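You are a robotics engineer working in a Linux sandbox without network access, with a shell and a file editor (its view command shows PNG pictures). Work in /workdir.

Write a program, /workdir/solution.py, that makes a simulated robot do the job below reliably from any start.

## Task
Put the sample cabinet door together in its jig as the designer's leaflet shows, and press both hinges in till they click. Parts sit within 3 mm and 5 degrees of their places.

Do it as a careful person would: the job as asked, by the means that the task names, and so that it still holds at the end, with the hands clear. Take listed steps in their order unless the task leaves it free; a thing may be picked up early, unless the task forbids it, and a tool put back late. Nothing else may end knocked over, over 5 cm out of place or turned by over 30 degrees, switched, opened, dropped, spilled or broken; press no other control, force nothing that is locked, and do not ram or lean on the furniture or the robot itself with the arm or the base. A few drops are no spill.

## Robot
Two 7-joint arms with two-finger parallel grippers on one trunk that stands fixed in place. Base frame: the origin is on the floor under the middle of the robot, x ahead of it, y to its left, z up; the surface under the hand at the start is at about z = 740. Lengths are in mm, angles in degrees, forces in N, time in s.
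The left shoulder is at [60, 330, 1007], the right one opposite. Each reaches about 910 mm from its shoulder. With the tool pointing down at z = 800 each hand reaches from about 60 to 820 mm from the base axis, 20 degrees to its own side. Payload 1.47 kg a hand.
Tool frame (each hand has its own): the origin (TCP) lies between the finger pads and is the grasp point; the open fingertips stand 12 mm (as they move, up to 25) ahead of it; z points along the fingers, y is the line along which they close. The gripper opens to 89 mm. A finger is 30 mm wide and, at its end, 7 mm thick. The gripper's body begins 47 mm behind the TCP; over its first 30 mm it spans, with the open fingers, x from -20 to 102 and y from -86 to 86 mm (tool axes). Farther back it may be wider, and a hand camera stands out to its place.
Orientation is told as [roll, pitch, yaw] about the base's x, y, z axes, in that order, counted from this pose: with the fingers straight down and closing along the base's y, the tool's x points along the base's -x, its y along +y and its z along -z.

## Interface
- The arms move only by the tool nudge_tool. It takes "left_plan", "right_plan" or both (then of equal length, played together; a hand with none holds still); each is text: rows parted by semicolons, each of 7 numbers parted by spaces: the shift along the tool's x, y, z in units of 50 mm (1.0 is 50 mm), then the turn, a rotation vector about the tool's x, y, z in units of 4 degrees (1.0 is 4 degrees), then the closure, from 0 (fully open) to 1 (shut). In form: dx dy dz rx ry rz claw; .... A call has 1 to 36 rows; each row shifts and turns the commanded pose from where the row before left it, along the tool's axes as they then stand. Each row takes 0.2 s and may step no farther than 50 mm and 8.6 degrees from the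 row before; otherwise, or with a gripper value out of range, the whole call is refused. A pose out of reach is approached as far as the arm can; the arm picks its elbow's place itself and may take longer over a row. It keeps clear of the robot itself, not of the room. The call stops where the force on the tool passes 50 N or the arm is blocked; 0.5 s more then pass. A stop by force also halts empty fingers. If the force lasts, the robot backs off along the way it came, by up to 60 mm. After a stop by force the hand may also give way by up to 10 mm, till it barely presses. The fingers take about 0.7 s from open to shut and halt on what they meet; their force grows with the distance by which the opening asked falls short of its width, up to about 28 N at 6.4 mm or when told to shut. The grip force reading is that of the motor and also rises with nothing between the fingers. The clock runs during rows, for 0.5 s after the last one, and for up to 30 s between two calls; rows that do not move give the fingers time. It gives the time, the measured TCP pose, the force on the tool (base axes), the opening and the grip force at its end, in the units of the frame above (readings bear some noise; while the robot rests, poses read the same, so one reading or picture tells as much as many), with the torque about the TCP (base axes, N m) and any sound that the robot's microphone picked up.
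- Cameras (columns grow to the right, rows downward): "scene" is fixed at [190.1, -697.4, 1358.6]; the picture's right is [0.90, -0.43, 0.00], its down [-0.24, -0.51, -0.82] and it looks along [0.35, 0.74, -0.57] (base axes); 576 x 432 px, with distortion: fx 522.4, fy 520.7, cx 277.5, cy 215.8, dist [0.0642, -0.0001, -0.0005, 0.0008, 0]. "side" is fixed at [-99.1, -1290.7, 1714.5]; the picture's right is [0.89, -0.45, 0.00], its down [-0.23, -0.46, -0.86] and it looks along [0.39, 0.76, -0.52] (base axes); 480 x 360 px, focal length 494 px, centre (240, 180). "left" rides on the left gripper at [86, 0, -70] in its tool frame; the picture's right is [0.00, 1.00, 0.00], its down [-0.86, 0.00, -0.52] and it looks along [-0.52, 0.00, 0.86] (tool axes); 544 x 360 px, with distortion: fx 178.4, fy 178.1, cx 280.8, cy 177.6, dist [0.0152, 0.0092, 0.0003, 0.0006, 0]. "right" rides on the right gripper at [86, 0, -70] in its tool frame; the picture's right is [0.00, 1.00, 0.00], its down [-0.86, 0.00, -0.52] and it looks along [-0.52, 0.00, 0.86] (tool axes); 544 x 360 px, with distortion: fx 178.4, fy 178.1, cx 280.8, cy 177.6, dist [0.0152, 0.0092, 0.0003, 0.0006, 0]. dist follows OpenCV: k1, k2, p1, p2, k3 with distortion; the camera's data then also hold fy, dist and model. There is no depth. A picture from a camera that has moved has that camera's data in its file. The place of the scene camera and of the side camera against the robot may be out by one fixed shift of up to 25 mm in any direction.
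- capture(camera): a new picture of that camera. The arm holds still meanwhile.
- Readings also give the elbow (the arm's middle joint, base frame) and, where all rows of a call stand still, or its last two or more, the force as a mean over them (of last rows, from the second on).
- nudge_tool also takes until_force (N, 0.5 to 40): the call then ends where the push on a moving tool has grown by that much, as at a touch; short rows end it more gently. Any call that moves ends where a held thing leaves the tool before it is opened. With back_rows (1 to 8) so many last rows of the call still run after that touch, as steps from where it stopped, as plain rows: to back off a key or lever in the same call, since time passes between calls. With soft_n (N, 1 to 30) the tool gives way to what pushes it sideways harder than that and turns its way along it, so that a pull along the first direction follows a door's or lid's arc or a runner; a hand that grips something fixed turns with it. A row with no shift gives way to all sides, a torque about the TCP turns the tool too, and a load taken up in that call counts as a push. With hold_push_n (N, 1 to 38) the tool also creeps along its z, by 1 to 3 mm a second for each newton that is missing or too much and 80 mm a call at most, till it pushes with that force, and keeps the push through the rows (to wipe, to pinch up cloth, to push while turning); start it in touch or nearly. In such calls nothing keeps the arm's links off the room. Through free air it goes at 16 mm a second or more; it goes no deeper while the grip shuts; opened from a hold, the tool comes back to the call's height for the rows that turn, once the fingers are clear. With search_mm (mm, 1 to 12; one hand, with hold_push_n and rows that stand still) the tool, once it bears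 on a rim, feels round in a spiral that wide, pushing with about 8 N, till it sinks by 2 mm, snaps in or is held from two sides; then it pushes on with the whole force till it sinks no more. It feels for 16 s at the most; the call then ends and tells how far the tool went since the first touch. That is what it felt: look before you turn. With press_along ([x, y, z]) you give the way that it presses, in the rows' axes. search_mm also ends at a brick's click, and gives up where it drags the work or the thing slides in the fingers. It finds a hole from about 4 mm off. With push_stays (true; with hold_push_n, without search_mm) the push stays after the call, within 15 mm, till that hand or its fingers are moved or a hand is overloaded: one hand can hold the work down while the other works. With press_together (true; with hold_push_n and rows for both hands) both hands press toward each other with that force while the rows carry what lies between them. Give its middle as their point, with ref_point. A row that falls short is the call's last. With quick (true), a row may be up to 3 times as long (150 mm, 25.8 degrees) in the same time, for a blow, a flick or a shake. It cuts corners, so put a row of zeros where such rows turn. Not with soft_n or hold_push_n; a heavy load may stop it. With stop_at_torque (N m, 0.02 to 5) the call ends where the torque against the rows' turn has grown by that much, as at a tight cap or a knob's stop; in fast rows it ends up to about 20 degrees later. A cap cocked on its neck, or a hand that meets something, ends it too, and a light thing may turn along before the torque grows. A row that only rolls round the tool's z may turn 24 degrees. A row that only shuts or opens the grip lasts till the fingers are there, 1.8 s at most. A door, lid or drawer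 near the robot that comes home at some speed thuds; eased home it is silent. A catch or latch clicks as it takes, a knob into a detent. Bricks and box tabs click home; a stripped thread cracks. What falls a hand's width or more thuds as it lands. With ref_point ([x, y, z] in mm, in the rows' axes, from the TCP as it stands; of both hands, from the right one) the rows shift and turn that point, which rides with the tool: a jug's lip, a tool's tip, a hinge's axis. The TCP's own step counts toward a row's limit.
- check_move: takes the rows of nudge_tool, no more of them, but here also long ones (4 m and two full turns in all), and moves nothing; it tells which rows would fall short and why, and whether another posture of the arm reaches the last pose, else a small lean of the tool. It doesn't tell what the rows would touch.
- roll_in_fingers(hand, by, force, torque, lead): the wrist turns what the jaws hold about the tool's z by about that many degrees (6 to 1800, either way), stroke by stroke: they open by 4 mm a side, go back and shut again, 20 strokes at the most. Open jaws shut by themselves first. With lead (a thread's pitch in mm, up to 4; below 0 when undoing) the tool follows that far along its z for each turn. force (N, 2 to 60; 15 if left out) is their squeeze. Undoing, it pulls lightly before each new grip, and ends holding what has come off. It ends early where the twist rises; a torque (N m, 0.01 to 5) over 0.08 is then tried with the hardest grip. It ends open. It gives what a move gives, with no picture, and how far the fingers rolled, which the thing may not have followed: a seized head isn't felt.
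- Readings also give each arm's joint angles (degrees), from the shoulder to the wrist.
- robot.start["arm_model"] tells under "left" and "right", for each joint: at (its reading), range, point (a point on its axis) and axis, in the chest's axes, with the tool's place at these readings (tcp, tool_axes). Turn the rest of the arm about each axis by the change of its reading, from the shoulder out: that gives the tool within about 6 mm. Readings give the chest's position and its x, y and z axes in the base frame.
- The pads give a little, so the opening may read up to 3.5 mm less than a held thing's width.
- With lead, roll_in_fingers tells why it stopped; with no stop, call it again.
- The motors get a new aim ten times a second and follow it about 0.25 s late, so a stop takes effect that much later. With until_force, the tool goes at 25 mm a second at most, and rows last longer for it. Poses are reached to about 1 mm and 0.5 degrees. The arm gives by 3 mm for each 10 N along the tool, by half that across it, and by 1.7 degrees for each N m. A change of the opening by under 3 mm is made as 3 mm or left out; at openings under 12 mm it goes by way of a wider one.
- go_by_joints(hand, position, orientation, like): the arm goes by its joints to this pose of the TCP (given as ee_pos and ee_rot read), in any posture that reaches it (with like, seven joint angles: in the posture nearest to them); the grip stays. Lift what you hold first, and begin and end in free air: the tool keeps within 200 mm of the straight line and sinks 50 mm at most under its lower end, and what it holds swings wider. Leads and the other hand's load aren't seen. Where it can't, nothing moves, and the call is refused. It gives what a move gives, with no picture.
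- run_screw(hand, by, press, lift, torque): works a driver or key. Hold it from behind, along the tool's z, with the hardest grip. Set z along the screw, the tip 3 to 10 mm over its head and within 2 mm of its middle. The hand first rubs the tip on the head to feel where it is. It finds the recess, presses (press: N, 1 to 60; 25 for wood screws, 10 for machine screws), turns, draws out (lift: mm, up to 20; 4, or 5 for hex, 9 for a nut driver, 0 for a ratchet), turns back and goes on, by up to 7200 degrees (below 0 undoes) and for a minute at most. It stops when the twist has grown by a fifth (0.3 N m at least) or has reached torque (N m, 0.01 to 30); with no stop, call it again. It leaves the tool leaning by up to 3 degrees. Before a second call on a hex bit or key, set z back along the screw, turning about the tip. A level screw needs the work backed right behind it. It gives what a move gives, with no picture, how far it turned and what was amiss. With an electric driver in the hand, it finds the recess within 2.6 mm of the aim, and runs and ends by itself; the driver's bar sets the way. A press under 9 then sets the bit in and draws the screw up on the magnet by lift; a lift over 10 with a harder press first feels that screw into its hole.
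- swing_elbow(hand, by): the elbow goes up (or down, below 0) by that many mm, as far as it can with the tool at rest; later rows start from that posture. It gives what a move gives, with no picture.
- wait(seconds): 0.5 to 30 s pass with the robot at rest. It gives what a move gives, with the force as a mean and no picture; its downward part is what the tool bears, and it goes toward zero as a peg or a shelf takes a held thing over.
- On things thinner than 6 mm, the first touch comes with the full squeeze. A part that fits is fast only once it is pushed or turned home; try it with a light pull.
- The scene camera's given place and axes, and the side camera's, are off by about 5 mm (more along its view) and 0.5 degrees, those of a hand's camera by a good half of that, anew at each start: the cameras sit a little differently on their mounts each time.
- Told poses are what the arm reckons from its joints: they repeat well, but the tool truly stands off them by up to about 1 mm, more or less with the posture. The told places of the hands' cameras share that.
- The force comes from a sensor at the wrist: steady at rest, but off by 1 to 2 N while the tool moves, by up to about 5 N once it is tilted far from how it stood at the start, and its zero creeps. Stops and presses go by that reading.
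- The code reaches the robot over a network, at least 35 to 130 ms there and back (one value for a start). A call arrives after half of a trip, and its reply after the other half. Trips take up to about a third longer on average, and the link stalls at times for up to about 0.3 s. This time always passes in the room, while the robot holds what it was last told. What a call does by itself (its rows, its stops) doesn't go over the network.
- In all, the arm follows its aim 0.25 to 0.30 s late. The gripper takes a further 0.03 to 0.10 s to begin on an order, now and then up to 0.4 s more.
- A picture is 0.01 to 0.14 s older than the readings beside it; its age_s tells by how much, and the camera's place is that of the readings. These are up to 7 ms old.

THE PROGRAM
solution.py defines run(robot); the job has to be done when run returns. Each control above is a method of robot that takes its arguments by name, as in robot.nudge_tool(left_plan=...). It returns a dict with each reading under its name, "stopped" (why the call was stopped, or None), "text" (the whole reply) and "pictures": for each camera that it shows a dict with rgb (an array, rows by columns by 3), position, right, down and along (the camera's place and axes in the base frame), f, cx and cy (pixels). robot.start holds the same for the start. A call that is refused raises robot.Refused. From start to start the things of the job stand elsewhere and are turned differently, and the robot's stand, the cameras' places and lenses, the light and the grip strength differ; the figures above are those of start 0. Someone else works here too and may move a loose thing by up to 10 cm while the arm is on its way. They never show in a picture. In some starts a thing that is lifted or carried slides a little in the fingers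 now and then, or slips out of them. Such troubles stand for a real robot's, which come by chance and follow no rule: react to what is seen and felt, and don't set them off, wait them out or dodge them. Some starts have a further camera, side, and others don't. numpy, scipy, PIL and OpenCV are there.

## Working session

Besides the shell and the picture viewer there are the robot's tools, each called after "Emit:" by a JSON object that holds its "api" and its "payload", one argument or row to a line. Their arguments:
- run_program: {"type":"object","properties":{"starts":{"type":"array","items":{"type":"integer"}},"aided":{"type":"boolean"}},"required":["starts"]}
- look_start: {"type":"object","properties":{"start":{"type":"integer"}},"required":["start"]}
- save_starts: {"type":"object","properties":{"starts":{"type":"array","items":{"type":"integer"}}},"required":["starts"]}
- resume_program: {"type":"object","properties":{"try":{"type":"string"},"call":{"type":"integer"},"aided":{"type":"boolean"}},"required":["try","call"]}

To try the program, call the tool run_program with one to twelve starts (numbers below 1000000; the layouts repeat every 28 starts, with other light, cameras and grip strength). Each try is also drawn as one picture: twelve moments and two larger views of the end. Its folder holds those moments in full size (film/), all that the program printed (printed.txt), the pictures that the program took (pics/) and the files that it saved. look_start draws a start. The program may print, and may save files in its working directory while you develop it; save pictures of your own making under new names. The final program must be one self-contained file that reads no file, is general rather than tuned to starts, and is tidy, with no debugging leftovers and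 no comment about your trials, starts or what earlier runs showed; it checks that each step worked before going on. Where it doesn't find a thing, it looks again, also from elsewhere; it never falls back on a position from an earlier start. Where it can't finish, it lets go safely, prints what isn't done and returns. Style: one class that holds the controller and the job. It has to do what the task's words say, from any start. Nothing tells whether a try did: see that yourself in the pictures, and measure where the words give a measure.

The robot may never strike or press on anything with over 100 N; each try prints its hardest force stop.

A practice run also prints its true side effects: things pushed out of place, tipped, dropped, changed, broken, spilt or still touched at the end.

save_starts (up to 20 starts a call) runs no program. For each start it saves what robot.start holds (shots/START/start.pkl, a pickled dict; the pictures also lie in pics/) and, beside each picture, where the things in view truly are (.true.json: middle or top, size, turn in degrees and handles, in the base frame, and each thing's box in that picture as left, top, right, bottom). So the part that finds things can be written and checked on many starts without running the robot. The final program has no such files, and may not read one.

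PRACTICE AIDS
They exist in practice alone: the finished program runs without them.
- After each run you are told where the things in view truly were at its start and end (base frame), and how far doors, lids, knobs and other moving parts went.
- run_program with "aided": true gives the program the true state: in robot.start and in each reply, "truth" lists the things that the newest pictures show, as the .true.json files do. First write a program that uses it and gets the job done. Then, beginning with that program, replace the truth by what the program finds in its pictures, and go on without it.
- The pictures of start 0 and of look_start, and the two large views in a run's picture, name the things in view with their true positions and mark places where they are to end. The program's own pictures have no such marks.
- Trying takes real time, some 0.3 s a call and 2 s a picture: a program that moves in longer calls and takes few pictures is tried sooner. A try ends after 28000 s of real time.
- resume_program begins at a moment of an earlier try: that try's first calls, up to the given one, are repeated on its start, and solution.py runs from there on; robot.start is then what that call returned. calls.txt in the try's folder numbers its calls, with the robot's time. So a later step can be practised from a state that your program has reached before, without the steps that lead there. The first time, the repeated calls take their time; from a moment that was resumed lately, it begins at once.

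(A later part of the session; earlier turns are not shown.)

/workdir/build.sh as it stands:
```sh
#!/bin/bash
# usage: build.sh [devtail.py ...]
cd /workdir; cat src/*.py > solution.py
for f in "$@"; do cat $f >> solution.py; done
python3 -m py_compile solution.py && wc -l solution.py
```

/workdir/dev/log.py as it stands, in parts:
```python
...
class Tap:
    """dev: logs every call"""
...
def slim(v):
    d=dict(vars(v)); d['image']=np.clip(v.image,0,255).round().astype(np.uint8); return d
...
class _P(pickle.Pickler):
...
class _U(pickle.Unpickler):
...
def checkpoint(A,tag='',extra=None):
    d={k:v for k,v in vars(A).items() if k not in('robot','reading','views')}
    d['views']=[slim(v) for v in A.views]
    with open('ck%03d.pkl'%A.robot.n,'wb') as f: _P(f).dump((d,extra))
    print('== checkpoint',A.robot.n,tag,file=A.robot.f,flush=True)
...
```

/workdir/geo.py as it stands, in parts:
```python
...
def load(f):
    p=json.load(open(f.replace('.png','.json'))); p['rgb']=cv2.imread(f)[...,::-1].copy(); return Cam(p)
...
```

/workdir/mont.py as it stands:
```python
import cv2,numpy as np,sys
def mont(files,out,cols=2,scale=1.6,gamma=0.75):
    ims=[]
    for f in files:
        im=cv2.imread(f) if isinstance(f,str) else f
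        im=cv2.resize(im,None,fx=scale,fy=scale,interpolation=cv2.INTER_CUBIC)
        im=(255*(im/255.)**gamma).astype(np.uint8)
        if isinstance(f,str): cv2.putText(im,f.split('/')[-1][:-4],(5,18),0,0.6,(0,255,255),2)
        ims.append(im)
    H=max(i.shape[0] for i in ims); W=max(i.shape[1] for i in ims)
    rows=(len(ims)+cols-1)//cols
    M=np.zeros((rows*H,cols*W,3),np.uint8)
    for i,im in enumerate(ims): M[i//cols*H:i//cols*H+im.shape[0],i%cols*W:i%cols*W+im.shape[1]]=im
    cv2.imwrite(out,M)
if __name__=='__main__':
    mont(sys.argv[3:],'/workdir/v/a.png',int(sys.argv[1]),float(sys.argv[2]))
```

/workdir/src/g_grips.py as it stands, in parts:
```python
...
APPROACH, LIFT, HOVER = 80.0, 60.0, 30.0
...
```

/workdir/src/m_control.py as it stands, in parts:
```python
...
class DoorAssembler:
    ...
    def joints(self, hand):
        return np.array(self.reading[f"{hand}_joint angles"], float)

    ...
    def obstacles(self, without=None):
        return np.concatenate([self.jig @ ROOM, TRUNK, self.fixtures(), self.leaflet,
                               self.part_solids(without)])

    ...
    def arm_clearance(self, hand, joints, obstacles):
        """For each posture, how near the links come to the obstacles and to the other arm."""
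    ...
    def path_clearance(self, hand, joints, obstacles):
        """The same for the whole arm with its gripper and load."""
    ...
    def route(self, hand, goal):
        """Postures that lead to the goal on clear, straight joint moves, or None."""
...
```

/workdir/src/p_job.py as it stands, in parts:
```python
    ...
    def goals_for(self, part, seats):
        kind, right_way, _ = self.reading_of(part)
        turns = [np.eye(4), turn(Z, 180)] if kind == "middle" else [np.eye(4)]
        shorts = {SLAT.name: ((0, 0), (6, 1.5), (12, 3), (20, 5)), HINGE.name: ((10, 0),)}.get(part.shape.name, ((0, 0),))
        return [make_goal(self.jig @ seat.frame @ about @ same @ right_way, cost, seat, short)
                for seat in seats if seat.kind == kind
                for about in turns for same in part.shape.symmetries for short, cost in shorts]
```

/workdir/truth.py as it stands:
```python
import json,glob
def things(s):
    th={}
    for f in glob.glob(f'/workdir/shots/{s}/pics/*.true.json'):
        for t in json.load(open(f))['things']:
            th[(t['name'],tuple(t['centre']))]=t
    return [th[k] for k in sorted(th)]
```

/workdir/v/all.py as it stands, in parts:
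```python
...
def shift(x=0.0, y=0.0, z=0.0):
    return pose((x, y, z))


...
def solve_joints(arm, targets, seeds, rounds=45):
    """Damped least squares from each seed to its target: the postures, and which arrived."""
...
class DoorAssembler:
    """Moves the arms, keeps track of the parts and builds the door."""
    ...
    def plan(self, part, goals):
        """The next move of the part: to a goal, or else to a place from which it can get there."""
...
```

```bash
cd /workdir && cat src/o_handle.py src/p_job.py; echo ------; cat dev/log.py; echo -----; cat dev/ex5.py; echo ----; cat dv.py
```

```text
    # ---- keeping track of the parts

    def screens(self, without=None):
        return np.concatenate([self.jig @ ROOM[:2], self.fixtures(), self.leaflet, self.part_solids(without)])

    def look_from(self, points, direction, spread=25, hands=None):
        """A close picture that shows the points from about that direction, or None."""
        middle, screens = np.mean(points, 0), self.screens()
        sights = unit(unit(direction) + np.radians(spread) * self.random.uniform(-1, 1, (24, 3)))
        eyes = middle + sights * self.random.uniform(140, 230, (24, 1))
        eyes = [eye for eye in eyes if eye[2] > middle[2] + 30
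                and hidden(eye, points, screens, -0.5).mean() < 0.35]
        for hand in hands or self.hands_for(middle) if eyes else ():
            outward = unit(np.cross(middle - self.arms[hand].points[0], Z))
            turns = [turn(outward, lean) @ turn(Z, yaw) @ pose(rotation=TOOL_DOWN) @ pose(-CAMERA_MOUNT[:3, 3])
                     for lean in (0, 20, 40) for yaw in range(0, 360, 30)]
            tools = np.array([pose(eye) @ lean for eye in eyes for lean in turns])
            local = apply(inverse(tools), points)
            flat = apply(inverse(CAMERA_MOUNT), local.reshape(-1, 3))
            shown = ((np.abs(flat[:, :2]) < flat[:, 2:] * (1.2, 0.85)).all(1)
                     & ~hidden(CAMERA_MOUNT[:3, 3], local.reshape(-1, 3), gripper_boxes(FULL_OPENING)[:-2], 2))
            tools = tools[shown.reshape(len(tools), -1).all(1)]
            tools = tools[box_gaps(tools[:, None] @ gripper_boxes(FULL_OPENING), 0, self.obstacles(), 16.0).min(1) > 15]
            if len(tools):
                offsets = apply(tools, CAMERA_MOUNT[:3, 3]) - middle
                self.take_turn(hand)
                self.set_opening(hand, FULL_OPENING)
                if self.reach_any(hand, tools, np.linalg.norm(offsets, axis=1) / 30
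                                  + 5 * np.linalg.norm(unit(offsets) - unit(direction), axis=1)) is not None:
                    return self.snap(hand)
        return None

    def take_turn(self, hand):
        """Clears the other arm away before this one works."""
        if self.working not in (None, hand):
            self.park(self.working)
        self.working = hand

    def refit(self, part, views, slack, reaches=(4, 3, 2, 2)):
        """The part's pose as the views show it, and how well they bear it out."""
        views, screens = views_for(part.shape, views), self.screens(without=part)
        frame = fit_pose(views, part.shape, part.pose, screens, slack, reaches)
        return frame, support(views, part.shape, frame, screens, 1.5)[0]

    def check_grip(self, part, views):
        """Measures how the part sits in the fingers; tells if the pictures show it there."""
        shape, screens = part.shape, self.screens()
        views = views_for(shape, views)
        closing = np.abs(part.grip[1, :3])
        slack = (0.4 + 5 * (1 - closing), 0.3 + 6 * closing)
        starts = [shift(x, 0, z) @ turn(Y, angle) @ part.grip for x, z, angle in (
            (0, 0, 0), (5, 0, 0), (-5, 0, 0), (0, 6, 0), (0, 0, 8), (0, 0, -8))]
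        fits = [fit_pose(views, shape, views[-1].tool @ start, screens, slack, (8, 5, 3, 2)) for start in starts]
        scores = [support(views, shape, fit, screens)[0] for fit in fits]
        part.grip = inverse(views[-1].tool) @ fits[np.argmax(np.add(scores, 0.03 * np.eye(len(fits))[0]))]
        return max(scores)

    def take_stock(self, views):
        """Finds all the parts in the views; what was learnt of those that have not moved is kept."""
        known, self.parts, self.views = self.parts, [], views
        for shape in (STILE, SLAT, RAIL, HINGE):
            before = [part for part in known if part.shape is shape]
            expected = [part.pose for part in before] or self.jig @ RACK_PLACES[:6 * (shape is SLAT)]
            count = sum(seat.shape is shape for seat in SEATS)
            for frame in find_parts(views, shape, count, self.jig, self.screens(), expected):
                part = SimpleNamespace(shape=shape, pose=frame, hand=None, grip=None, seat=None, signs=np.zeros(2))
                self.parts.append(part)
        for part in self.parts:
            self.study(part, views)

    def study(self, part, views):
        """Adds up what the views tell of the part's colour, its grooves or its screw."""
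        screens = self.screens(without=part)
        if part.shape is SLAT:
            teal = usual(warmth(body_colour(views, SLAT, part.pose, screens))) < TEAL
            part.signs += (-1, 1)[int(teal)]
        elif part.shape is not STILE:
            signs = groove_signs if part.shape is RAIL else screw_signs
            part.signs += sum(signs(view, part.pose, screens) for view in views)

    def reading_of(self, part):
        """The part's kind, the turn that sets its frame the right way round, and how sure that is."""
        if part.shape is SLAT:
            return "teal" if part.signs[0] > 0 else "cream", np.eye(4), np.inf
        if part.shape is STILE:
            return "stile", np.eye(4), np.inf
        if part.shape is HINGE:
            return "hinge", turn(Y, 180 * (part.signs[0] > part.signs[1])), np.ptp(part.signs)
        rails = [other for other in self.parts if other.shape is RAIL and other is not part]
        signs = [part.signs] + [rail.signs for rail in rails] + [np.zeros(2)] * (2 - len(rails))
        grooves = np.array([(1, 1), (-1, 1), (1, -1)]) / 2
        scores = np.full(3, -np.inf)
        for kinds in itertools.product(range(3), repeat=3):
            if kinds.count(0) == 1:
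                scores[kinds[0]] = max(scores[kinds[0]], (grooves[list(kinds)] * signs).sum())
        best = scores.argmax()
        return "end" if best else "middle", turn(Z, 180 * (best == 2)), np.ptp(np.sort(scores)[1:])

    def examine(self, part):
        """Looks at a rail's sides or a hinge's ends till it is clear which is which."""
        for index in np.tile(np.argsort(np.abs(part.signs)), 2):
            if self.reading_of(part)[2] > CERTAIN:
                break
            side = 2 * index - 1
            if part.shape is RAIL:
                points, normal = [(x, side * 23, z) for x in (-5, 5) for z in (-30, 0, 30)], side * Y
            else:
                points, normal = [(x, y, side * 17) for x in (-3, 3) for y in (-3, 3)], side * Z
            view = self.look_from(apply(part.pose, points), part.pose[:3, :3] @ normal + 0.8 * Z)
            if view is not None:
                frame, score = self.refit(part, [view] + nearest_views(self.views, part.pose[:3, 3], 3), (1.5, 2))
                if score > LIKELY:
                    part.pose = frame
                    self.study(part, [view])
                self.note("examine", side, score, part.signs, view=view, part=part, frame=frame)

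    # ---- handling

    def holding(self, hand, width):
        return width - 5 < self.opening(hand) < width + 2.5

    def go_near(self, hand, target, joints):
        """Travels to the target in the posture that is nearest to these joints."""
        joints, arrived = solve_joints(self.arms[hand], target[None], joints[None])
        return arrived[0] and self.travel(hand, joints[0])

    def pick(self, plan):
        """Takes hold of the part and lifts it; tells if that worked."""
        hand, part, views = plan.hand, plan.part, []
        self.take_turn(hand)
        self.set_opening(hand, plan.opening)
        if not self.go_near(hand, plan.grasp @ shift(z=-APPROACH), plan.pick_joints):
            return False
        grasp = plan.grasp
        for back in (APPROACH, 40):
            self.slide(hand, grasp @ shift(z=-back))
            views.append(self.snap(hand))
            frame, score = self.refit(part, views, (2, 2.5))
            yaw = (part.pose[:3, :3] @ twist_between(part.pose, frame)[3:])[2]
            self.note("pick", back, score, frame[:3, 3] - part.pose[:3, 3], np.degrees(twist_between(part.pose, frame)[3:]), view=views[-1], part=part, frame=frame)
            if score < 0.4:
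                return False
            grasp = pose(frame[:3, 3]) @ turn(Z, np.degrees(yaw)) @ pose(-part.pose[:3, 3]) @ plan.grasp
        self.slide(hand, grasp, 4, until_force=8)
        self.set_opening(hand, 0)
        if not self.holding(hand, plan.width):
            return False
        part.hand, part.grip, self.held[hand] = hand, plan.grip, part
        self.slide(hand, shift(z=LIFT) @ self.aim(hand), 8)
        return self.holding(hand, plan.width)

    def carry(self, part, frame, step=10.0, **options):
        """Moves the held part straight to this pose; tells if the call stopped."""
        return self.slide(part.hand, frame @ inverse(part.grip), step, **options)

    def held_pose(self, part):
        return self.tool(part.hand) @ part.grip

    def let_go(self, plan):
        hand, part = plan.hand, plan.part
        part.pose = self.held_pose(part)
        self.set_opening(hand, plan.width + FINGER_PLAY)
        part.hand = self.held[hand] = None
        self.slide(hand, shift(z=plan.goal.depth + HOVER) @ self.aim(hand), 15)

    def hover(self, plan):
        hand, part, goal = plan.hand, plan.part, plan.goal
        if not self.go_near(hand, shift(z=goal.depth + HOVER) @ goal.frame @ inverse(part.grip), plan.place_joints):
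            return None
        views = []
        for height in (HOVER, 8):
            self.carry(part, shift(z=goal.depth + height) @ goal.frame)
            views.append(self.snap(hand))
            score = self.check_grip(part, views[-1:])
            twist = twist_between(inverse(plan.grip), inverse(part.grip))
            self.note("grip", height, score, twist[:3], np.degrees(twist[3:]), view=views[-1], part=part, frame=self.held_pose(part))
        return views

    def goals_for(self, part, seats):
        kind, right_way, _ = self.reading_of(part)
        turns = [np.eye(4), turn(Z, 180)] if kind == "middle" else [np.eye(4)]
        shorts = {SLAT.name: ((0, 0), (6, 1.5), (12, 3), (20, 5)), HINGE.name: ((10, 0),)}.get(part.shape.name, ((0, 0),))
        return [make_goal(self.jig @ seat.frame @ about @ same @ right_way, cost, seat, short)
                for seat in seats if seat.kind == kind
                for about in turns for same in part.shape.symmetries for short, cost in shorts]
------


import pickle, time as _time
class Tap:
    """dev: logs every call"""
    def __init__(s, robot):
        s.r=robot; s.start=robot.start; s.Refused=robot.Refused; s.n=0; s.f=open('trace.txt','w'); s.t0=_time.time()
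    def __getattr__(s,name):
        def call(**kw):
            try: r=getattr(s.r,name)(**kw)
            except s.Refused as x:
                print(f'-- refused {name} {x}',file=s.f,flush=True); raise
            s.n+=1
            h=kw.get('hand') or kw.get('camera') or ('left' if 'left_plan' in kw else 'right')
            o={k:v for k,v in kw.items() if not k.endswith('_plan') and k not in('hand','camera','position','orientation','like')}
            if name=='capture': print(f'#{s.n} capture {h}',file=s.f,flush=True)
            else:
                extra=[l for l in r['text'].split('\n') if not l.startswith(('t:','left_','right_','chest','left joints','right joints','stops so far'))]
                print(f"#{s.n} t{r['t']:.0f}/{_time.time()-s.t0:.0f} {name[:5]} {h} {o or ''} p{r[h+'_ee_pos']} F{r[h+'_wrist_force']} M{r[h+'_moment']} o{r[h+'_opening']}",
                      *( [np.round(r[h+'_joint angles']).astype(int), 'dq %.0f'%np.abs(np.array(kw['like'])-r[h+'_joint angles']).max()] if 'like' in kw else []),*[e[:230] for e in extra],file=s.f,flush=True)
            return r
        return call
def slim(v):
    d=dict(vars(v)); d['image']=np.clip(v.image,0,255).round().astype(np.uint8); return d
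np.set_printoptions(suppress=True,precision=2,linewidth=170,legacy='1.25')

def _canvas(v,s=2):
    return cv2.resize(np.clip(v.image[...,::-1]*1.1,0,255).astype(np.uint8),None,fx=s,fy=s,interpolation=cv2.INTER_CUBIC)
def _note(self,*a,view=None,part=None,frame=None,shapes=(),say=False):
    t=' '.join(('%.2f'%x if isinstance(x,(float,np.floating)) else str(x)) for x in a)
    print('   >',t,file=self.robot.f,flush=True)
    if say: print(t)
    if view is not None:
        im=_canvas(view)
        for sh,T in list(shapes)+([(part.shape,frame)] if part is not None else []):
            p,_=sh.outline(apply(inverse(T),view.camera[:3,3])); p=apply(T,p)
            for q in (project(view,p[visible(view,p,np.concatenate([self.screens(part),T@sh.screens]))])+.5)*2-.5:
                cv2.circle(im,(int(round(q[0])),int(round(q[1]))),1,(0,0,255),-1)
        cv2.putText(im,t[:70],(5,20),0,.6,(0,255,255),2); cv2.imwrite('n%03d_%s.jpg'%(self.robot.n,a[0]),im)
        pickle.dump((slim(view),None if part is None else (part.shape.name,frame),self.screens(part)),open('n%03d_%s.pkl'%(self.robot.n,a[0]),'wb'))
DoorAssembler.note=_note
_SH={s.name:s for s in (RAIL,SLAT,STILE,HINGE)}
class _P(pickle.Pickler):
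    def persistent_id(s,o):
        for k,v in _SH.items():
            if o is v: return ('shape',k)
        for i,v in enumerate(SEATS):
            if o is v: return ('seat',i)
class _U(pickle.Unpickler):
    def persistent_load(s,p): return _SH[p[1]] if p[0]=='shape' else SEATS[p[1]]
def checkpoint(A,tag='',extra=None):
    d={k:v for k,v in vars(A).items() if k not in('robot','reading','views')}
    d['views']=[slim(v) for v in A.views]
    with open('ck%03d.pkl'%A.robot.n,'wb') as f: _P(f).dump((d,extra))
    print('== checkpoint',A.robot.n,tag,file=A.robot.f,flush=True)
def restore(robot,path):
    d,extra=_U(open(path,'rb')).load()
    A=DoorAssembler.__new__(DoorAssembler); vars(A).update(d); A.robot=Tap(robot); A.reading=robot.start; A.robot.n=int(path[-7:-4])
    A.views=[SimpleNamespace(**{**v,'image':v['image'].astype(np.float32)}) for v in A.views]
    return A,extra
-----
def rel(A,p): return twist_between(p.goal.frame,A.held_pose(p.part))*[1,1,1,57.3,57.3,57.3]
def run(robot):
    A=DoorAssembler(Tap(robot)); A.take_stock(A.find_jig()); J=A.jig
    of=lambda sh:[p for p in A.parts if p.shape is sh and p.seat is None]
    A.note('signs',[p.signs for p in A.parts if p.shape in (RAIL,HINGE)],say=True)
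    seats=list(STEPS[0])
    for r in of(RAIL):
        A.examine(r); A.note('rail',r.signs,A.reading_of(r)[::2],say=True)
        for k in range(2):
            p=A.plan(r,A.goals_for(r,seats))
            if not A.pick(p): print('pick failed'); return
            V=A.hover(p)
            if not V: print('hover failed'); return
            A.note('inhand',groove_signs(V[-1],A.held_pose(r),A.screens()),say=True)
            A.carry(r,shift(z=-2)@p.goal.frame,1,until_force=5)
            A.note('down',rel(A,p),A.force(p.hand),say=True)
            A.let_go(p); v=A.snap(p.hand); f,sc=A.refit(r,[v],(2,2)); r.pose=f
            A.note('placed',sc,twist_between(p.goal.frame,f)*[1,1,1,57,57,57],view=v,part=r,frame=f,say=True)
            if p.goal.seat is not None: break
        r.seat=p.goal.seat; seats=[q for q in seats if q is not r.seat]
    A.set_opening(A.working,80); checkpoint(A,'rails')
    s=[s for s in of(SLAT) if A.reading_of(s)[0]=='teal'][0]
    p=A.plan(s,A.goals_for(s,STEPS[1])); A.note('plan',p.cost,p.goal.short,inverse(p.grip)[:3,2:].T,say=True)
    if not A.pick(p): print('pick failed'); return
    V=A.hover(p)
    A.carry(s,shift(z=p.goal.depth-14)@p.goal.frame,2,until_force=5); checkpoint(A,'slat above',p); v=A.snap(p.hand)
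    A.note('slat',view=v,part=s,frame=A.held_pose(s),shapes=[(RAIL,q.pose) for q in A.parts if q.shape is RAIL])
    A.carry(s,shift(z=p.goal.depth-24)@p.goal.frame,.7,until_force=3); A.note('entry',rel(A,p),A.force(p.hand),say=True); v=A.snap(p.hand)
    A.note('slat',view=v,part=s,frame=A.held_pose(s),shapes=[(RAIL,q.pose) for q in A.parts if q.shape is RAIL])
----
# dev helpers: exec'd after src
import glob,pickle,json,time
_src=''.join(open(f).read() for f in sorted(glob.glob('/workdir/src/*.py'))); open('/workdir/v/all.py','w').write(_src); exec(compile(_src,'/workdir/v/all.py','exec'))
from truth import things
from mont import mont
np.set_printoptions(suppress=True,precision=2,linewidth=170,legacy='1.25')
def loadviews(p):
    V=[]
    for d in pickle.load(open(p,'rb')):
        v=SimpleNamespace(**d); v.image=v.image.astype(np.float32); V.append(v)
    return V
def canvas(v,s=2):
    im=cv2.resize(np.clip(v.image[...,::-1]*1.15,0,255).astype(np.uint8),None,fx=s,fy=s,interpolation=cv2.INTER_CUBIC)
    return im
def dots(im,v,pts,s=2,col=(0,0,255),r=0):
    for p in project(v,pts):
        q=(p+.5)*s-.5
        if 0<=q[0]<im.shape[1]-1 and 0<=q[1]<im.shape[0]-1:
            if r: cv2.circle(im,(int(round(q[0])),int(round(q[1]))),r,col,-1)
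            else: im[int(round(q[1])),int(round(q[0]))]=col
def drawshape(im,v,shape,T,s=2,col=(0,0,255),solids=NO_BOXES,r=1):
    p,_=shape.outline(apply(inverse(T),v.camera[:3,3])); p=apply(T,p)
    dots(im,v,p[visible(v,p,np.concatenate([solids,T@shape.screens]))],s,col,r)
def drawboxes(im,v,boxes,s=2,col=(0,0,255),sp=1.5):
    p,_=edge_samples(np.concatenate([box_edges(b) for b in boxes]),sp)
    dots(im,v,p[visible(v,p,np.array(boxes))],s,col)
def crop(im,v,pt,half,s):
    c=((project(v,np.array([pt],float))[0]+.5)*s).astype(int)
    pad=cv2.copyMakeBorder(im,2000,2000,2000,2000,0)
    c=np.clip(c,-1500,3000)
    return pad[c[1]+2000-half:c[1]+2000+half,c[0]+2000-half:c[0]+2000+half]
def tile(ims,out='/workdir/v/a.png',cols=3): mont(ims,out,cols,1,1)
def fitbox(V,J,b,solids=NO_BOXES,reaches=(6,4,3,2,2),top=True,free=(0,1,2,3,5)):
    b=np.array(b,float)
    def samp(b):
        B=box(b[0:2],b[2:4],b[4:6]); E=box_edges(B,top)
        return B,E
    for reach in reaches:
        B,E=samp(b); cnt=[max(1,round(np.linalg.norm(e[1]-e[0])/2.5)) for e in E]
        def pts(b):
            E=samp(b)[1]
            return apply(J,np.concatenate([e[0]+((np.arange(c)+1.5)/(c+2))[:,None]*(e[1]-e[0]) for e,c in zip(E,cnt)]))
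        T=np.concatenate([np.tile(unit(e[1]-e[0]),(c,1)) for e,c in zip(E,cnt)])@J[:3,:3].T
        P=pts(b); D=np.stack([(pts(b+0.01*np.eye(6)[k])-P)/0.01 for k in free],-1)
        rows=[]
        for v in V:
            m=visible(v,P,np.concatenate([solids,[J@B]]))
            if m.sum()<3: continue
            sl,o,w=edge_matches(v,P[m],T[m],reach)
            rows.append((np.einsum('ni,nik->nk',sl,D[m]),o,w))
        A,o,w=map(np.concatenate,zip(*rows))
        b[list(free)]+=robust_step(A,o,w,reach/2,np.zeros(len(free)),np.full(len(free),10.))
    return b
class Fake:
    class Refused(Exception): pass
    def __init__(s,n): s.start=pickle.load(open(f'/workdir/shots/{n}/start.pkl','rb'))
def truejig(s):
    K=[t for t in things(s%28) if t['name']=='knob stile'][0]['centre']; return shift(K[0]+15,K[1],749)
import os
def dataset(s):
    c=f'/workdir/v/cache{s}.pkl'
    V=loadviews(sorted(glob.glob(f'/workdir/runs/0[01][089]_start{s}/views.pkl'))[-1])
    if not os.path.exists(c):
        for v in V: v.camera=v.tool@CAMERA_MOUNT
        pickle.dump(calibrate(V,JIG,truejig(s),NO_BOXES),open(c,'wb'))
    J,C=pickle.load(open(c,'rb'))
    for v in V: v.camera=v.tool@C[v.hand]
    return V,J,C
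def truepose(t):
    return pose(t['centre'])@turn(Z,t['yaw'])
def zoomview(v,pt,half,s):
    """a view cropped round a point and enlarged; draw on it with s=1"""
    c=project(v,np.array([pt],float))[0]
    M=np.array([[s,0,half-s*c[0]],[0,s,half-s*c[1]]])
    w=SimpleNamespace(**vars(v)); w.image=cv2.warpAffine(v.image,M,(2*half,2*half),flags=cv2.INTER_CUBIC)
    w.focal=v.focal*s; w.centre=(v.centre-c)*s+half
    return w,canvas(w,1)
def balanced(s):
    R=sorted(glob.glob(f'/workdir/runs/0[01][09]_start{s}/cal.pkl'))
    if R:
        J,C,_,_=pickle.load(open(R[-1],'rb')); return loadviews(R[-1].replace('cal.pkl','views.pkl')),J,C
    V,J,C=dataset(s)
    for h in HANDS:
        W=[v for v in V if v.hand==h]
        white=usual(colour_samples(W,apply(J,[(x,y,45) for x in (-8,8) for y in range(-190,191,10)]),J@JIG.solids))
        for v in W: v.image=v.image*(200/white).astype(np.float32)
    return V,J,C
```

View /workdir/start0/pics/000_scene.png

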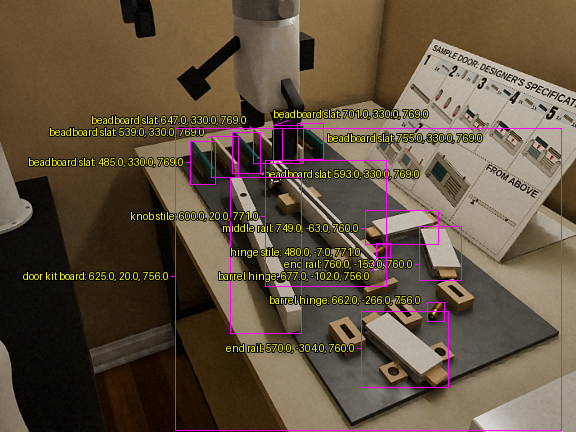

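```bash
cd /workdir && sed -i 's/if p.shape in (RAIL,HINGE)/if p.shape is RAIL or p.shape is HINGE/' dev/ex5.py && ./build.sh dev/log.py dev/ex5.py
```

```text
1688 solution.py
```

Emit:
{"api": "run_program", "payload": {
  "starts": [0],
  "aided": true
}}

```text
start 0: the program ran to its end; ended at 130 s after 82 calls; force stops 0; side effects: none; picture: runs/014_start0/film.png
truly, at the start (base frame, mm): end rail middle [760.0, -153.0, 760.0], turned 153.0 degrees; middle rail middle [749.0, -63.0, 760.0], turned 85.0 degrees; end rail middle [570.0, -304.0, 760.0], turned -171.0 degrees; beadboard slat middle [485.0, 330.0, 769.0], turned -90.0 degrees; beadboard slat middle [593.0, 330.0, 769.0], turned -90.0 degrees; beadboard slat middle [755.0, 330.0, 769.0], turned -90.0 degrees; beadboard slat middle [539.0, 330.0, 769.0], turned -90.0 degrees; beadboard slat middle [647.0, 330.0, 769.0], turned -90.0 degrees; beadboard slat middle [701.0, 330.0, 769.0], turned -90.0 degrees; hinge stile middle [480.0, -7.0, 771.0], turned -99.0 degrees; barrel hinge middle [677.0, -102.0, 756.0], turned -145.0 degrees; barrel hinge middle [662.0, -266.0, 756.0], turned 55.0 degrees; knob stile middle [600.0, 20.0, 771.0], turned -90.0 degrees; door kit board middle [625.0, 20.0, 756.0], turned -90.0 degrees
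truly, at the end (base frame, mm): end rail middle [614.0, 197.0, 847.0], turned -90.0 degrees; middle rail middle [751.0, -61.0, 760.0], turned 85.0 degrees; end rail middle [616.0, -158.0, 847.0], turned 90.0 degrees; beadboard slat middle [485.0, 330.0, 769.0], turned -90.0 degrees; beadboard slat middle [593.0, 330.0, 769.0], turned -90.0 degrees; beadboard slat middle [755.0, 330.0, 769.0], turned -90.0 degrees; beadboard slat middle [539.0, 330.0, 769.0], turned -90.0 degrees; beadboard slat middle [647.0, 330.0, 769.0], turned -90.0 degrees; beadboard slat middle [701.0, 330.0, 769.0], turned -90.0 degrees; hinge stile middle [480.0, -7.0, 771.0], turned -99.0 degrees; barrel hinge middle [677.0, -102.0, 756.0], turned -145.0 degrees; barrel hinge middle [662.0, -266.0, 756.0], turned 55.0 degrees; knob stile middle [600.0, 20.0, 771.0], turned -90.0 degrees; door kit board middle [625.0, 20.0, 756.0], turned -90.0 degrees; door leaflet middle [943.0, 3.0, 873.0], turned -89.0 degrees
truly, parts that move: drink can ring pull turns from 0 (shut) to 100 (open) degrees: -0 at the start, -0 to -0 on the way, -0 at the end
signs [array([-0.63, -0.17]), array([0.  , 0.98]), array([1.71, 0.22]), array([0., 0.]), array([0., 0.])]
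rail [-2.08  1.57] ('end', 2.3005901861244085)
inhand [0. 2.]
down [ 0.83  0.09 -0.5  -0.05 -0.21  0.01] [0.  0.5 2.9]
placed 0.80 [ 1.16 -0.08 -0.54  0.01 -0.36  0.01]
rail [-2.    0.98] ('end', 2.222600188059463)
inhand [-2.  2.]
down [-0.68  0.34  0.57  0.11  0.04  0.23] [-0.1  0.6  2.7]
placed 0.78 [-0.45  0.14  0.98 -0.06  0.2   0.17]
rail [1.71 0.22] ('middle', 2.222600188059462)
pick failed
```

```bash
cd /workdir/runs/014_start0 && tail -32 trace.txt | cut -c1-260; ls n*.jpg
```

```text
#61 capture right
   > examine -1 0.87 [-2.    0.98]
   > rail [-2.    0.98] ('end', 2.222600188059463)
#62 t97/88 nudge right  p[843.8, -261.7, 810.5] F[0.1, 0.1, 0.5] M[-0.01, 0.05, -0.01] o68.8
#63 t101/90 go_by right  p[750.0, -156.6, 853.9] F[-0.1, -0.1, 0.3] M[0.01, -0.01, -0.01] o68.8 [ 16  44  -7  78  24  45 129] dq 1
#64 t102/91 nudge right  p[749.9, -156.9, 853.6] F[-0.1, -0.1, 0.3] M[0.01, 0.0, 0.0] o68.8
#65 capture right
   > pick 80.00 0.88 [ 0.78 -0.22 -0.34] [-0.05 -0.12 -1.22]
#66 t104/92 nudge right  p[759.4, -146.5, 815.8] F[-0.4, -0.2, 0.3] M[0.01, -0.03, -0.01] o68.8
#67 capture right
   > pick 40 0.82 [ 0.68 -0.13 -0.04] [-0.02 -0.14 -0.61]
#68 t106/94 nudge right {'until_force': 8} p[768.3, -136.4, 778.4] F[-0.2, -0.1, 0.5] M[0.0, 0.0, -0.01] o68.8
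#69 t108/96 nudge right  p[768.5, -136.2, 778.7] F[-1.3, -0.5, 2.7] M[0.02, -0.09, -0.01] o45.1
#70 t111/98 nudge right  p[768.8, -136.2, 838.1] F[-0.2, 0.0, -0.2] M[0.0, -0.01, -0.02] o44.8
#71 t113/101 go_by right  p[721.9, -49.9, 852.8] F[0.0, -0.1, -0.3] M[0.03, 0.01, 0.0] o44.8 [ 27  47  -4  71  -6  49 128] dq 0
#72 t114/102 go_by right  p[682.8, 36.4, 893.4] F[0.2, 0.5, -0.1] M[-0.02, 0.1, -0.05] o44.8 [ 40  44  -3  73 -33  52 124] dq 2
#73 t116/104 go_by right  p[653.1, 97.2, 879.5] F[0.2, 0.2, 0.4] M[0.02, 0.17, -0.03] o44.8 [ 48  46  -2  77 -64  52 124] dq 2
#74 t117/105 go_by right  p[596.5, 196.3, 876.5] F[0.2, 0.9, 0.6] M[-0.03, 0.23, -0.12] o44.8 [ 53  48   3  82 -98  53 126] dq 0
#75 t119/106 nudge right  p[597.1, 197.0, 877.0] F[0.3, 0.7, 0.6] M[-0.03, 0.23, -0.09] o44.8
#76 capture right
   > grip 30.00 0.82 [-0.19 -0.11 -0.59] [-0.06 -0.11 -0.13]
#77 t120/108 nudge right  p[596.5, 197.3, 854.9] F[0.4, 0.8, 0.7] M[-0.04, 0.23, -0.12] o44.8
#78 capture right
   > grip 8 0.82 [-0.22 -0.1  -0.37] [-0.07 -0.01 -0.15]
   > inhand [-2.  2.]
#79 t127/115 nudge right {'until_force': 5} p[595.6, 196.9, 828.2] F[-0.1, 0.6, 2.7] M[-0.09, 0.23, -0.13] o44.8
   > down [-0.68  0.34  0.57  0.11  0.04  0.23] [-0.1  0.6  2.7]
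#80 t128/116 nudge right  p[595.9, 196.8, 827.2] F[0.2, 1.0, 1.3] M[-0.04, 0.22, -0.13] o57.3
#81 t130/117 nudge right  p[595.2, 196.6, 875.3] F[0.3, 0.8, 1.1] M[-0.03, 0.18, -0.11] o57.3
#82 capture right
   > placed 0.78 [-0.45  0.14  0.98 -0.06  0.2   0.17]
   > rail [1.71 0.22] ('middle', 2.222600188059462)
n031_examine.jpg
n034_examine.jpg
n039_pick.jpg
n041_pick.jpg
n049_grip.jpg
n051_grip.jpg
n055_placed.jpg
n061_examine.jpg
n065_pick.jpg
n067_pick.jpg
n076_grip.jpg
n078_grip.jpg
n082_placed.jpg
```

```bash
cd /workdir && python3 - <<'E'
import re
s=open('dev/log.py').read()
s=s[:s.index('def checkpoint')]+'''def checkpoint(A,tag='',extra=None):
    d={k:v for k,v in vars(A).items() if k not in('robot','reading','views')}
    if getattr(A.robot,'vid',None) is not A.views:
        A.robot.vid=A.views; A.robot.vfile=_os.path.abspath('views%03d.pkl'%A.robot.n)
        pickle.dump([slim(v) for v in A.views],open(A.robot.vfile,'wb'))
    d['views']=A.robot.vfile
    with open('ck%03d.pkl'%A.robot.n,'wb') as f: _P(f).dump((d,extra,{k:v for k,v in A.reading.items() if k not in('pictures','truth')}))
    print('== checkpoint',A.robot.n,tag,file=A.robot.f,flush=True)
def restore(robot,path):
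    d,extra,reading=_U(open(path,'rb')).load()
    A=DoorAssembler.__new__(DoorAssembler); vars(A).update(d)
    if robot is None: robot=SimpleNamespace(start=reading,Refused=KeyError)
    A.robot=Tap(robot); A.reading=robot.start; A.robot.n=int(path[-7:-4])
    A.views=[SimpleNamespace(**{**v,'image':v['image'].astype(np.float32)}) for v in pickle.load(open(A.views,'rb'))]
    A.robot.vid=A.views; A.robot.vfile=d['views']
    return A,extra
'''
s=s.replace('import pickle, time as _time','import pickle, time as _time, os as _os')
open('dev/log.py','w').write(s)
s=open('dev/ex5.py').read()
s=s.replace("p=A.plan(r,A.goals_for(r,seats))\n","p=A.plan(r,A.goals_for(r,seats)); checkpoint(A,'rail',p)\n")
open('dev/ex5.py','w').write(s)
s=open('dv.py').read()
s=s.replace("open('/workdir/v/all.py','w').write(_src);","_src+=open('/workdir/dev/log.py').read(); open('/workdir/v/all.py','w').write(_src);")
open('dv.py','w').write(s)
E
./build.sh dev/log.py dev/ex5.py; du -sh runs; df -h /workdir | tail -1; ls runs/014_start0 | head -30
```

```text
1694 solution.py
604M	runs
/dev/vda        252G  2.1G   80G   3% /
calls.txt
film
film.png
n031_examine.jpg
n031_examine.pkl
n034_examine.jpg
n034_examine.pkl
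n039_pick.jpg
n039_pick.pkl
n041_pick.jpg
n041_pick.pkl
n049_grip.jpg
n049_grip.pkl
n051_grip.jpg
n051_grip.pkl
n055_placed.jpg
n055_placed.pkl
n061_examine.jpg
n061_examine.pkl
n065_pick.jpg
n065_pick.pkl
n067_pick.jpg
n067_pick.pkl
n076_grip.jpg
n076_grip.pkl
n078_grip.jpg
n078_grip.pkl
n082_placed.jpg
n082_placed.pkl
pics
```

Emit:
{"api": "run_program", "payload": {
  "starts": [0],
  "aided": true
}}

```text
start 0: the program ran to its end; ended at 119 s after 81 calls; force stops 0; side effects: none; picture: runs/015_start0/film.png
truly, at the start (base frame, mm): end rail middle [760.0, -153.0, 760.0], turned 153.0 degrees; middle rail middle [749.0, -63.0, 760.0], turned 85.0 degrees; end rail middle [570.0, -304.0, 760.0], turned -171.0 degrees; beadboard slat middle [485.0, 330.0, 769.0], turned -90.0 degrees; beadboard slat middle [593.0, 330.0, 769.0], turned -90.0 degrees; beadboard slat middle [755.0, 330.0, 769.0], turned -90.0 degrees; beadboard slat middle [539.0, 330.0, 769.0], turned -90.0 degrees; beadboard slat middle [647.0, 330.0, 769.0], turned -90.0 degrees; beadboard slat middle [701.0, 330.0, 769.0], turned -90.0 degrees; hinge stile middle [480.0, -7.0, 771.0], turned -99.0 degrees; barrel hinge middle [677.0, -102.0, 756.0], turned -145.0 degrees; barrel hinge middle [662.0, -266.0, 756.0], turned 55.0 degrees; knob stile middle [600.0, 20.0, 771.0], turned -90.0 degrees; door kit board middle [625.0, 20.0, 756.0], turned -90.0 degrees
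truly, at the end (base frame, mm): end rail middle [615.0, 197.0, 847.0], turned -89.0 degrees; middle rail middle [751.0, -60.0, 760.0], turned 86.0 degrees; end rail middle [615.0, -158.0, 847.0], turned 90.0 degrees; beadboard slat middle [485.0, 330.0, 769.0], turned -90.0 degrees; beadboard slat middle [593.0, 330.0, 769.0], turned -90.0 degrees; beadboard slat middle [755.0, 330.0, 769.0], turned -90.0 degrees; beadboard slat middle [539.0, 330.0, 769.0], turned -90.0 degrees; beadboard slat middle [647.0, 330.0, 769.0], turned -90.0 degrees; beadboard slat middle [701.0, 330.0, 769.0], turned -90.0 degrees; hinge stile middle [480.0, -7.0, 771.0], turned -99.0 degrees; barrel hinge middle [677.0, -102.0, 756.0], turned -145.0 degrees; barrel hinge middle [662.0, -266.0, 756.0], turned 55.0 degrees; knob stile middle [600.0, 20.0, 771.0], turned -90.0 degrees; door kit board middle [625.0, 20.0, 756.0], turned -90.0 degrees; door leaflet middle [943.0, 3.0, 873.0], turned -89.0 degrees
truly, parts that move: drink can ring pull turns from 0 (shut) to 100 (open) degrees: -0 at the start, -0 to -0 on the way, -0 at the end
signs [array([-0.66, -0.18]), array([0.  , 0.99]), array([1.7, 0. ]), array([0., 0.]), array([0., 0.])]
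rail [-2.66  1.54] ('end', 2.6617031266723137)
inhand [0. 2.]
down [ 0.26  0.32  7.71  0.04 -0.04 -0.08] [0.5 0.7 0.5]
placed 0.71 [-0.47 -0.63  0.94 -0.12 -0.44 -0.24]
rail [-2.    0.99] ('end', 2.0)
inhand [-1.97  2.  ]
down [ -0.15  -0.09 -14.75   0.01  -0.06   0.01] [0.3 0.7 0.6]
placed 0.55 [ -0.35   0.15 -13.5   -0.     0.67   0.3 ]
rail [1.7 0. ] ('middle', 2.0)
pick failed
```

```bash
cd /workdir/runs/015_start0 && sed -n '/#36 /,$p' trace.txt | cut -c1-330
```

```text
#36 t53/51 go_by right  p[696.0, -249.8, 868.7] F[-0.1, -0.3, -0.5] M[0.04, -0.01, -0.01] o56.8 [ 8 39 -1 78  0 63 67] dq 0
#37 t57/53 go_by right  p[563.1, -262.3, 848.8] F[0.5, 0.3, -0.2] M[-0.05, 0.07, -0.03] o56.8 [  5  21  15 113 -41  60 -55] dq 2
#38 t57/53 nudge right  p[562.9, -262.1, 849.1] F[0.6, 0.0, -0.1] M[-0.02, 0.07, -0.04] o56.8
#39 capture right
   > pick 80.00 0.96 [-0.51  0.49 -0.95] [0.17 0.08 0.01]
#40 t59/55 nudge right  p[565.8, -281.3, 813.3] F[0.3, -0.1, 0.0] M[0.0, 0.04, -0.02] o56.8
#41 capture right
   > pick 40 0.94 [-0.2   0.44 -0.96] [ 0.17 -0.03 -0.26]
#42 t62/58 nudge right {'until_force': 8} p[568.9, -301.1, 778.8] F[0.4, -0.1, -0.1] M[0.0, 0.05, -0.03] o56.8
#43 t64/59 nudge right  p[569.0, -300.9, 779.0] F[0.4, 0.1, -0.1] M[-0.02, 0.08, -0.04] o45.1
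#44 t66/61 nudge right  p[568.7, -300.8, 839.5] F[0.5, -0.1, -1.0] M[-0.02, 0.06, -0.04] o45.1
#45 t68/64 go_by right  p[718.6, -301.4, 1119.2] F[0.7, 0.5, 0.5] M[-0.06, 0.21, -0.04] o45.1 [ 13   6 -11 106   4  22 -62] dq 2
#46 t69/65 go_by right  p[692.8, -176.2, 991.4] F[0.6, 0.6, 0.5] M[-0.07, 0.21, -0.04] o45.1 [ 28  14 -12 124  14 -11 -28] dq 8
#47 t71/67 go_by right  p[596.0, -157.9, 898.1] F[0.9, 0.6, 0.5] M[-0.05, 0.24, -0.07] o45.1 [ 43  23 -10 140  40 -43 -10] dq 1
#48 t72/68 nudge right  p[596.1, -158.1, 897.8] F[0.9, 0.6, 0.7] M[-0.04, 0.26, -0.07] o45.1
#49 capture right
   > grip 30.00 0.73 [ 0.88 -0.19 -1.14] [ 0.03 -0.32 -0.11]
#50 t73/70 nudge right  p[596.1, -157.5, 876.9] F[0.6, 0.8, 0.5] M[-0.05, 0.22, -0.09] o45.1
#51 capture right
   > grip 8 0.76 [ 0.8  -0.16 -1.07] [ 0.11 -0.31 -0.13]
   > inhand [0. 2.]
#52 t79/76 nudge right {'until_force': 5} p[596.1, -157.4, 859.0] F[0.5, 0.7, 0.5] M[-0.06, 0.21, -0.1] o45.1 stopped in row 24 (right hand): the force on the tool changed by as much as was asked; the commanded pose now lies on the row's line, as far along as the tool got
   > down [ 0.26  0.32  7.71  0.04 -0.04 -0.08] [0.5 0.7 0.5]
#53 t80/77 nudge right  p[596.2, -157.5, 859.0] F[0.5, 0.8, 1.1] M[-0.05, 0.19, -0.1] o57.3
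#54 t81/78 nudge right  p[595.8, -157.7, 907.1] F[0.5, 0.8, 1.0] M[-0.06, 0.18, -0.1] o57.3
#55 capture right
   > placed 0.71 [-0.47 -0.63  0.94 -0.12 -0.44 -0.24]
#56 t82/80 nudge right  p[596.0, -157.5, 907.1] F[0.6, 0.7, 0.9] M[-0.05, 0.17, -0.09] o88.8
#57 t84/81 go_by right  p[596.6, -157.1, 967.1] F[0.5, 0.7, 1.0] M[-0.05, 0.18, -0.09] o88.8 [ 49  12 -14 137  56 -35 -28] dq 1
#58 t86/82 go_by right  p[770.5, -83.9, 907.6] F[0.1, 0.6, 0.9] M[-0.09, 0.1, -0.05] o88.8 [ 27  38  -7  93  30   6 -28] dq 1
#59 t87/83 go_by right  p[843.8, -262.9, 811.1] F[0.5, 0.0, 0.6] M[-0.01, 0.09, 0.01] o88.8 [  3  65   2  49   2  47 -27] dq 1
#60 capture right
   > examine -1 0.83 [-2.    0.99]
   > rail [-2.    0.99] ('end', 2.0)
== checkpoint 60 rail
#61 t91/88 nudge right  p[843.7, -262.6, 810.8] F[0.3, 0.1, 0.6] M[-0.03, 0.08, 0.0] o68.8
#62 t95/91 go_by right  p[749.6, -157.0, 854.6] F[0.0, -0.1, 0.2] M[0.02, 0.01, 0.0] o68.8 [ 16  44  -7  78  24  45 129] dq 1
#63 t96/91 nudge right  p[749.7, -157.1, 854.5] F[-0.1, -0.2, 0.2] M[0.03, 0.0, 0.0] o68.8
#64 capture right
   > pick 80.00 0.82 [ 0.31  0.42 -0.77] [-0.1  -0.13 -0.9 ]
#65 t97/93 nudge right  p[758.8, -146.3, 816.3] F[-0.2, -0.1, 0.2] M[0.01, -0.01, -0.01] o68.8
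#66 capture right
   > pick 40 0.82 [ 0.2   0.42 -0.59] [-0.1  -0.17 -0.32]
#67 t100/96 nudge right {'until_force': 8} p[767.6, -136.0, 778.4] F[-0.1, -0.2, 0.5] M[0.02, 0.0, 0.0] o68.8
#68 t102/97 nudge right  p[767.4, -136.3, 778.0] F[-0.6, -0.5, 0.6] M[-0.02, 0.0, -0.02] o45.1
#69 t104/100 nudge right  p[767.6, -137.4, 839.1] F[-0.1, -0.1, -0.4] M[0.02, 0.0, 0.0] o45.1
#70 t106/102 go_by right  p[718.9, -48.5, 852.2] F[0.0, 0.0, -0.2] M[0.02, 0.03, -0.01] o45.1 [ 28  47  -4  72  -5  49 127] dq 0
#71 t107/103 go_by right  p[680.6, 35.6, 891.1] F[0.6, 0.1, 0.1] M[0.03, 0.13, -0.03] o45.1 [ 40  44  -3  73 -33  52 124] dq 2
#72 t109/105 go_by right  p[652.0, 97.7, 878.9] F[0.8, 0.7, 0.2] M[-0.02, 0.18, -0.12] o45.1 [ 47  46  -1  77 -65  52 125] dq 1
#73 t110/106 go_by right  p[596.8, 196.8, 876.5] F[0.3, 0.9, 0.7] M[-0.04, 0.23, -0.14] o45.1 [ 54  48   2  82 -98  52 126] dq 1
#74 t111/108 nudge right  p[596.8, 196.8, 876.4] F[0.4, 0.7, 0.5] M[-0.03, 0.2, -0.11] o45.1
#75 capture right
   > grip 30.00 0.71 [ 2.25 -0.07 -0.49] [-0.05 -0.02 -0.15]
#76 t112/109 nudge right  p[597.5, 197.8, 857.3] F[0.3, 0.9, 0.6] M[-0.04, 0.2, -0.14] o45.1
#77 capture right
   > grip 8 0.75 [ 2.33 -0.1  -0.3 ] [-0.03  0.19 -0.12]
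   > inhand [-1.97  2.  ]
#78 t116/114 nudge right {'until_force': 5} p[597.3, 197.3, 845.7] F[0.3, 0.7, 0.6] M[-0.04, 0.22, -0.1] o45.1 stopped in row 16 (right hand): the force on the tool changed by as much as was asked; the commanded pose now lies on the row's line, as far along as the tool got
   > down [ -0.15  -0.09 -14.75   0.01  -0.06   0.01] [0.3 0.7 0.6]
#79 t118/115 nudge right  p[597.4, 197.4, 846.2] F[0.3, 0.7, 1.2] M[-0.03, 0.21, -0.1] o57.3
#80 t119/116 nudge right  p[597.1, 196.7, 894.4] F[0.3, 0.7, 1.1] M[-0.03, 0.19, -0.1] o57.3
#81 capture right
   > placed 0.55 [ -0.35   0.15 -13.5   -0.     0.67   0.3 ]
   > rail [1.7 0. ] ('middle', 2.0)
== checkpoint 81 rail
```

```bash
cd /workdir && cat > t2.py <<'E'
exec(open('dv.py').read())
A,p=restore(None,'runs/015_start0/ck081.pkl')
print(p.hand,p.cost,p.detail,p.opening,p.grasp,p.pick_joints,p.goal.seat and p.goal.seat.name)
t=p.grasp@shift(z=-APPROACH)
j,ok=solve_joints(A.arms[p.hand],t[None],p.pick_joints[None]); print(j,ok)
ob=A.obstacles()
print(A.path_clearance(p.hand,np.array([A.joints(p.hand),j[0]]),ob), A.arm_clearance(p.hand,np.array([A.joints(p.hand),j[0]]),ob))
for k,b in enumerate(ob):
    c=A.path_clearance(p.hand,np.array([A.joints(p.hand),j[0]]),b[None])
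    if c.min()<25: print(k,b[:3,3],c)
t0=time.time(); print(A.route(p.hand,j[0]),time.time()-t0)
E
python3 t2.py
```

```text
right 2.181852606936737 (2.088311148300564, 0.022902824831658352, 0.07063863380451493) 57.0 [[ -0.98   0.08   0.17 736.08]
 [  0.08   1.    -0.02 -63.05]
 [ -0.17  -0.01  -0.99 778.04]
 [  0.     0.     0.     1.  ]] [  19.38   58.87    6.11   60.25  -12.6    52.93 -146.41] the middle rail
[[  19.44   50.07    6.82   63.69  -12.02   58.34 -146.43]] [ True]
[ 5.73 40.  ] [19.92 48.  ]
0 [625.04  19.59 744.32] [19.92 40.  ]
1 [716.36  19.56 394.27] [19.92 40.  ]
2 [615.91 622.1  749.  ] [19.92 40.  ]
3 [1192.55   18.77  748.53] [19.92 40.  ]
4 [ 896.18 -834.73  483.43] [19.92 40.  ]
5 [ 943.89 -865.94  983.4 ] [19.92 40.  ]
6 [-12.5   0.  671. ] [19.92 40.  ]
7 [ -65.    0. 1271.] [19.92 40.  ]
8 [615.06  19.6  771.32] [19.92 40.  ]
9 [589.27 169.63 770.88] [19.92 40.  ]
10 [ 589.38 -100.36  760.8 ] [19.92 40.  ]
11 [589.67  99.64 760.86] [19.92 40.  ]
12 [ 640.38 -100.44  760.77] [19.92 40.  ]
13 [640.67  99.56 760.83] [19.92 40.  ]
14 [ 614.75 -186.9   756.76] [19.92 40.  ]
15 [615.35 226.1  756.88] [19.92 40.  ]
16 [ 509.66 -252.25  758.8 ] [19.92 40.  ]
17 [ 609.66 -252.39  758.75] [19.92 40.  ]
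18 [ 709.66 -252.54  758.7 ] [19.92 40.  ]
19 [ 534.54 -332.28  752.76] [19.92 40.  ]
20 [ 614.54 -332.4   752.72] [19.92 40.  ]
21 [476.8  329.8  754.98] [19.92 40.  ]
22 [494.2  329.78 754.97] [19.92 40.  ]
23 [530.8  329.72 754.96] [19.92 40.  ]
24 [548.2  329.7  754.95] [19.92 40.  ]
25 [584.8  329.64 754.93] [19.92 40.  ]
26 [602.2  329.62 754.92] [19.92 40.  ]
27 [638.8  329.57 754.9 ] [19.92 40.  ]
28 [656.2  329.54 754.89] [19.92 40.  ]
29 [692.8  329.49 754.87] [19.92 40.  ]
30 [710.2  329.46 754.86] [19.92 40.  ]
31 [746.8  329.41 754.84] [19.92 40.  ]
32 [764.2  329.39 754.84] [19.92 40.  ]
33 [942.12   7.47 871.51] [19.92 40.  ]
34 [1005.56    8.19  819.66] [19.92 40.  ]
35 [479.78  -7.31 771.56] [19.92 40.  ]
36 [485.38 329.61 768.22] [19.92 40.  ]
37 [539.56 329.53 768.01] [19.92 40.  ]
38 [593.55 329.57 768.03] [19.92 40.  ]
39 [647.68 329.46 768.17] [19.92 40.  ]
40 [701.4  329.35 768.78] [19.92 40.  ]
41 [755.12 329.35 768.32] [19.92 40.  ]
42 [ 614.37 -158.55  848.21] [19.92 40.  ]
43 [ 614.81 -158.67  785.72] [19.92 40.  ]
44 [ 613.92 -158.43  910.71] [19.92 40.  ]
45 [615.01 196.92 860.87] [ 5.73 40.  ]
46 [614.3  196.91 923.37] [17.78 40.  ]
47 [615.72 196.94 798.38] [19.92 40.  ]
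48 [748.99 -64.2  760.36] [19.92 40.  ]
49 [686.68 -59.23 760.44] [19.92 40.  ]
50 [811.29 -69.17 760.28] [19.92 40.  ]
51 [ 661.65 -266.49  756.08] [19.92 40.  ]
52 [ 676.83 -102.09  757.81] [19.92 40.  ]
None 1.8519513607025146
```

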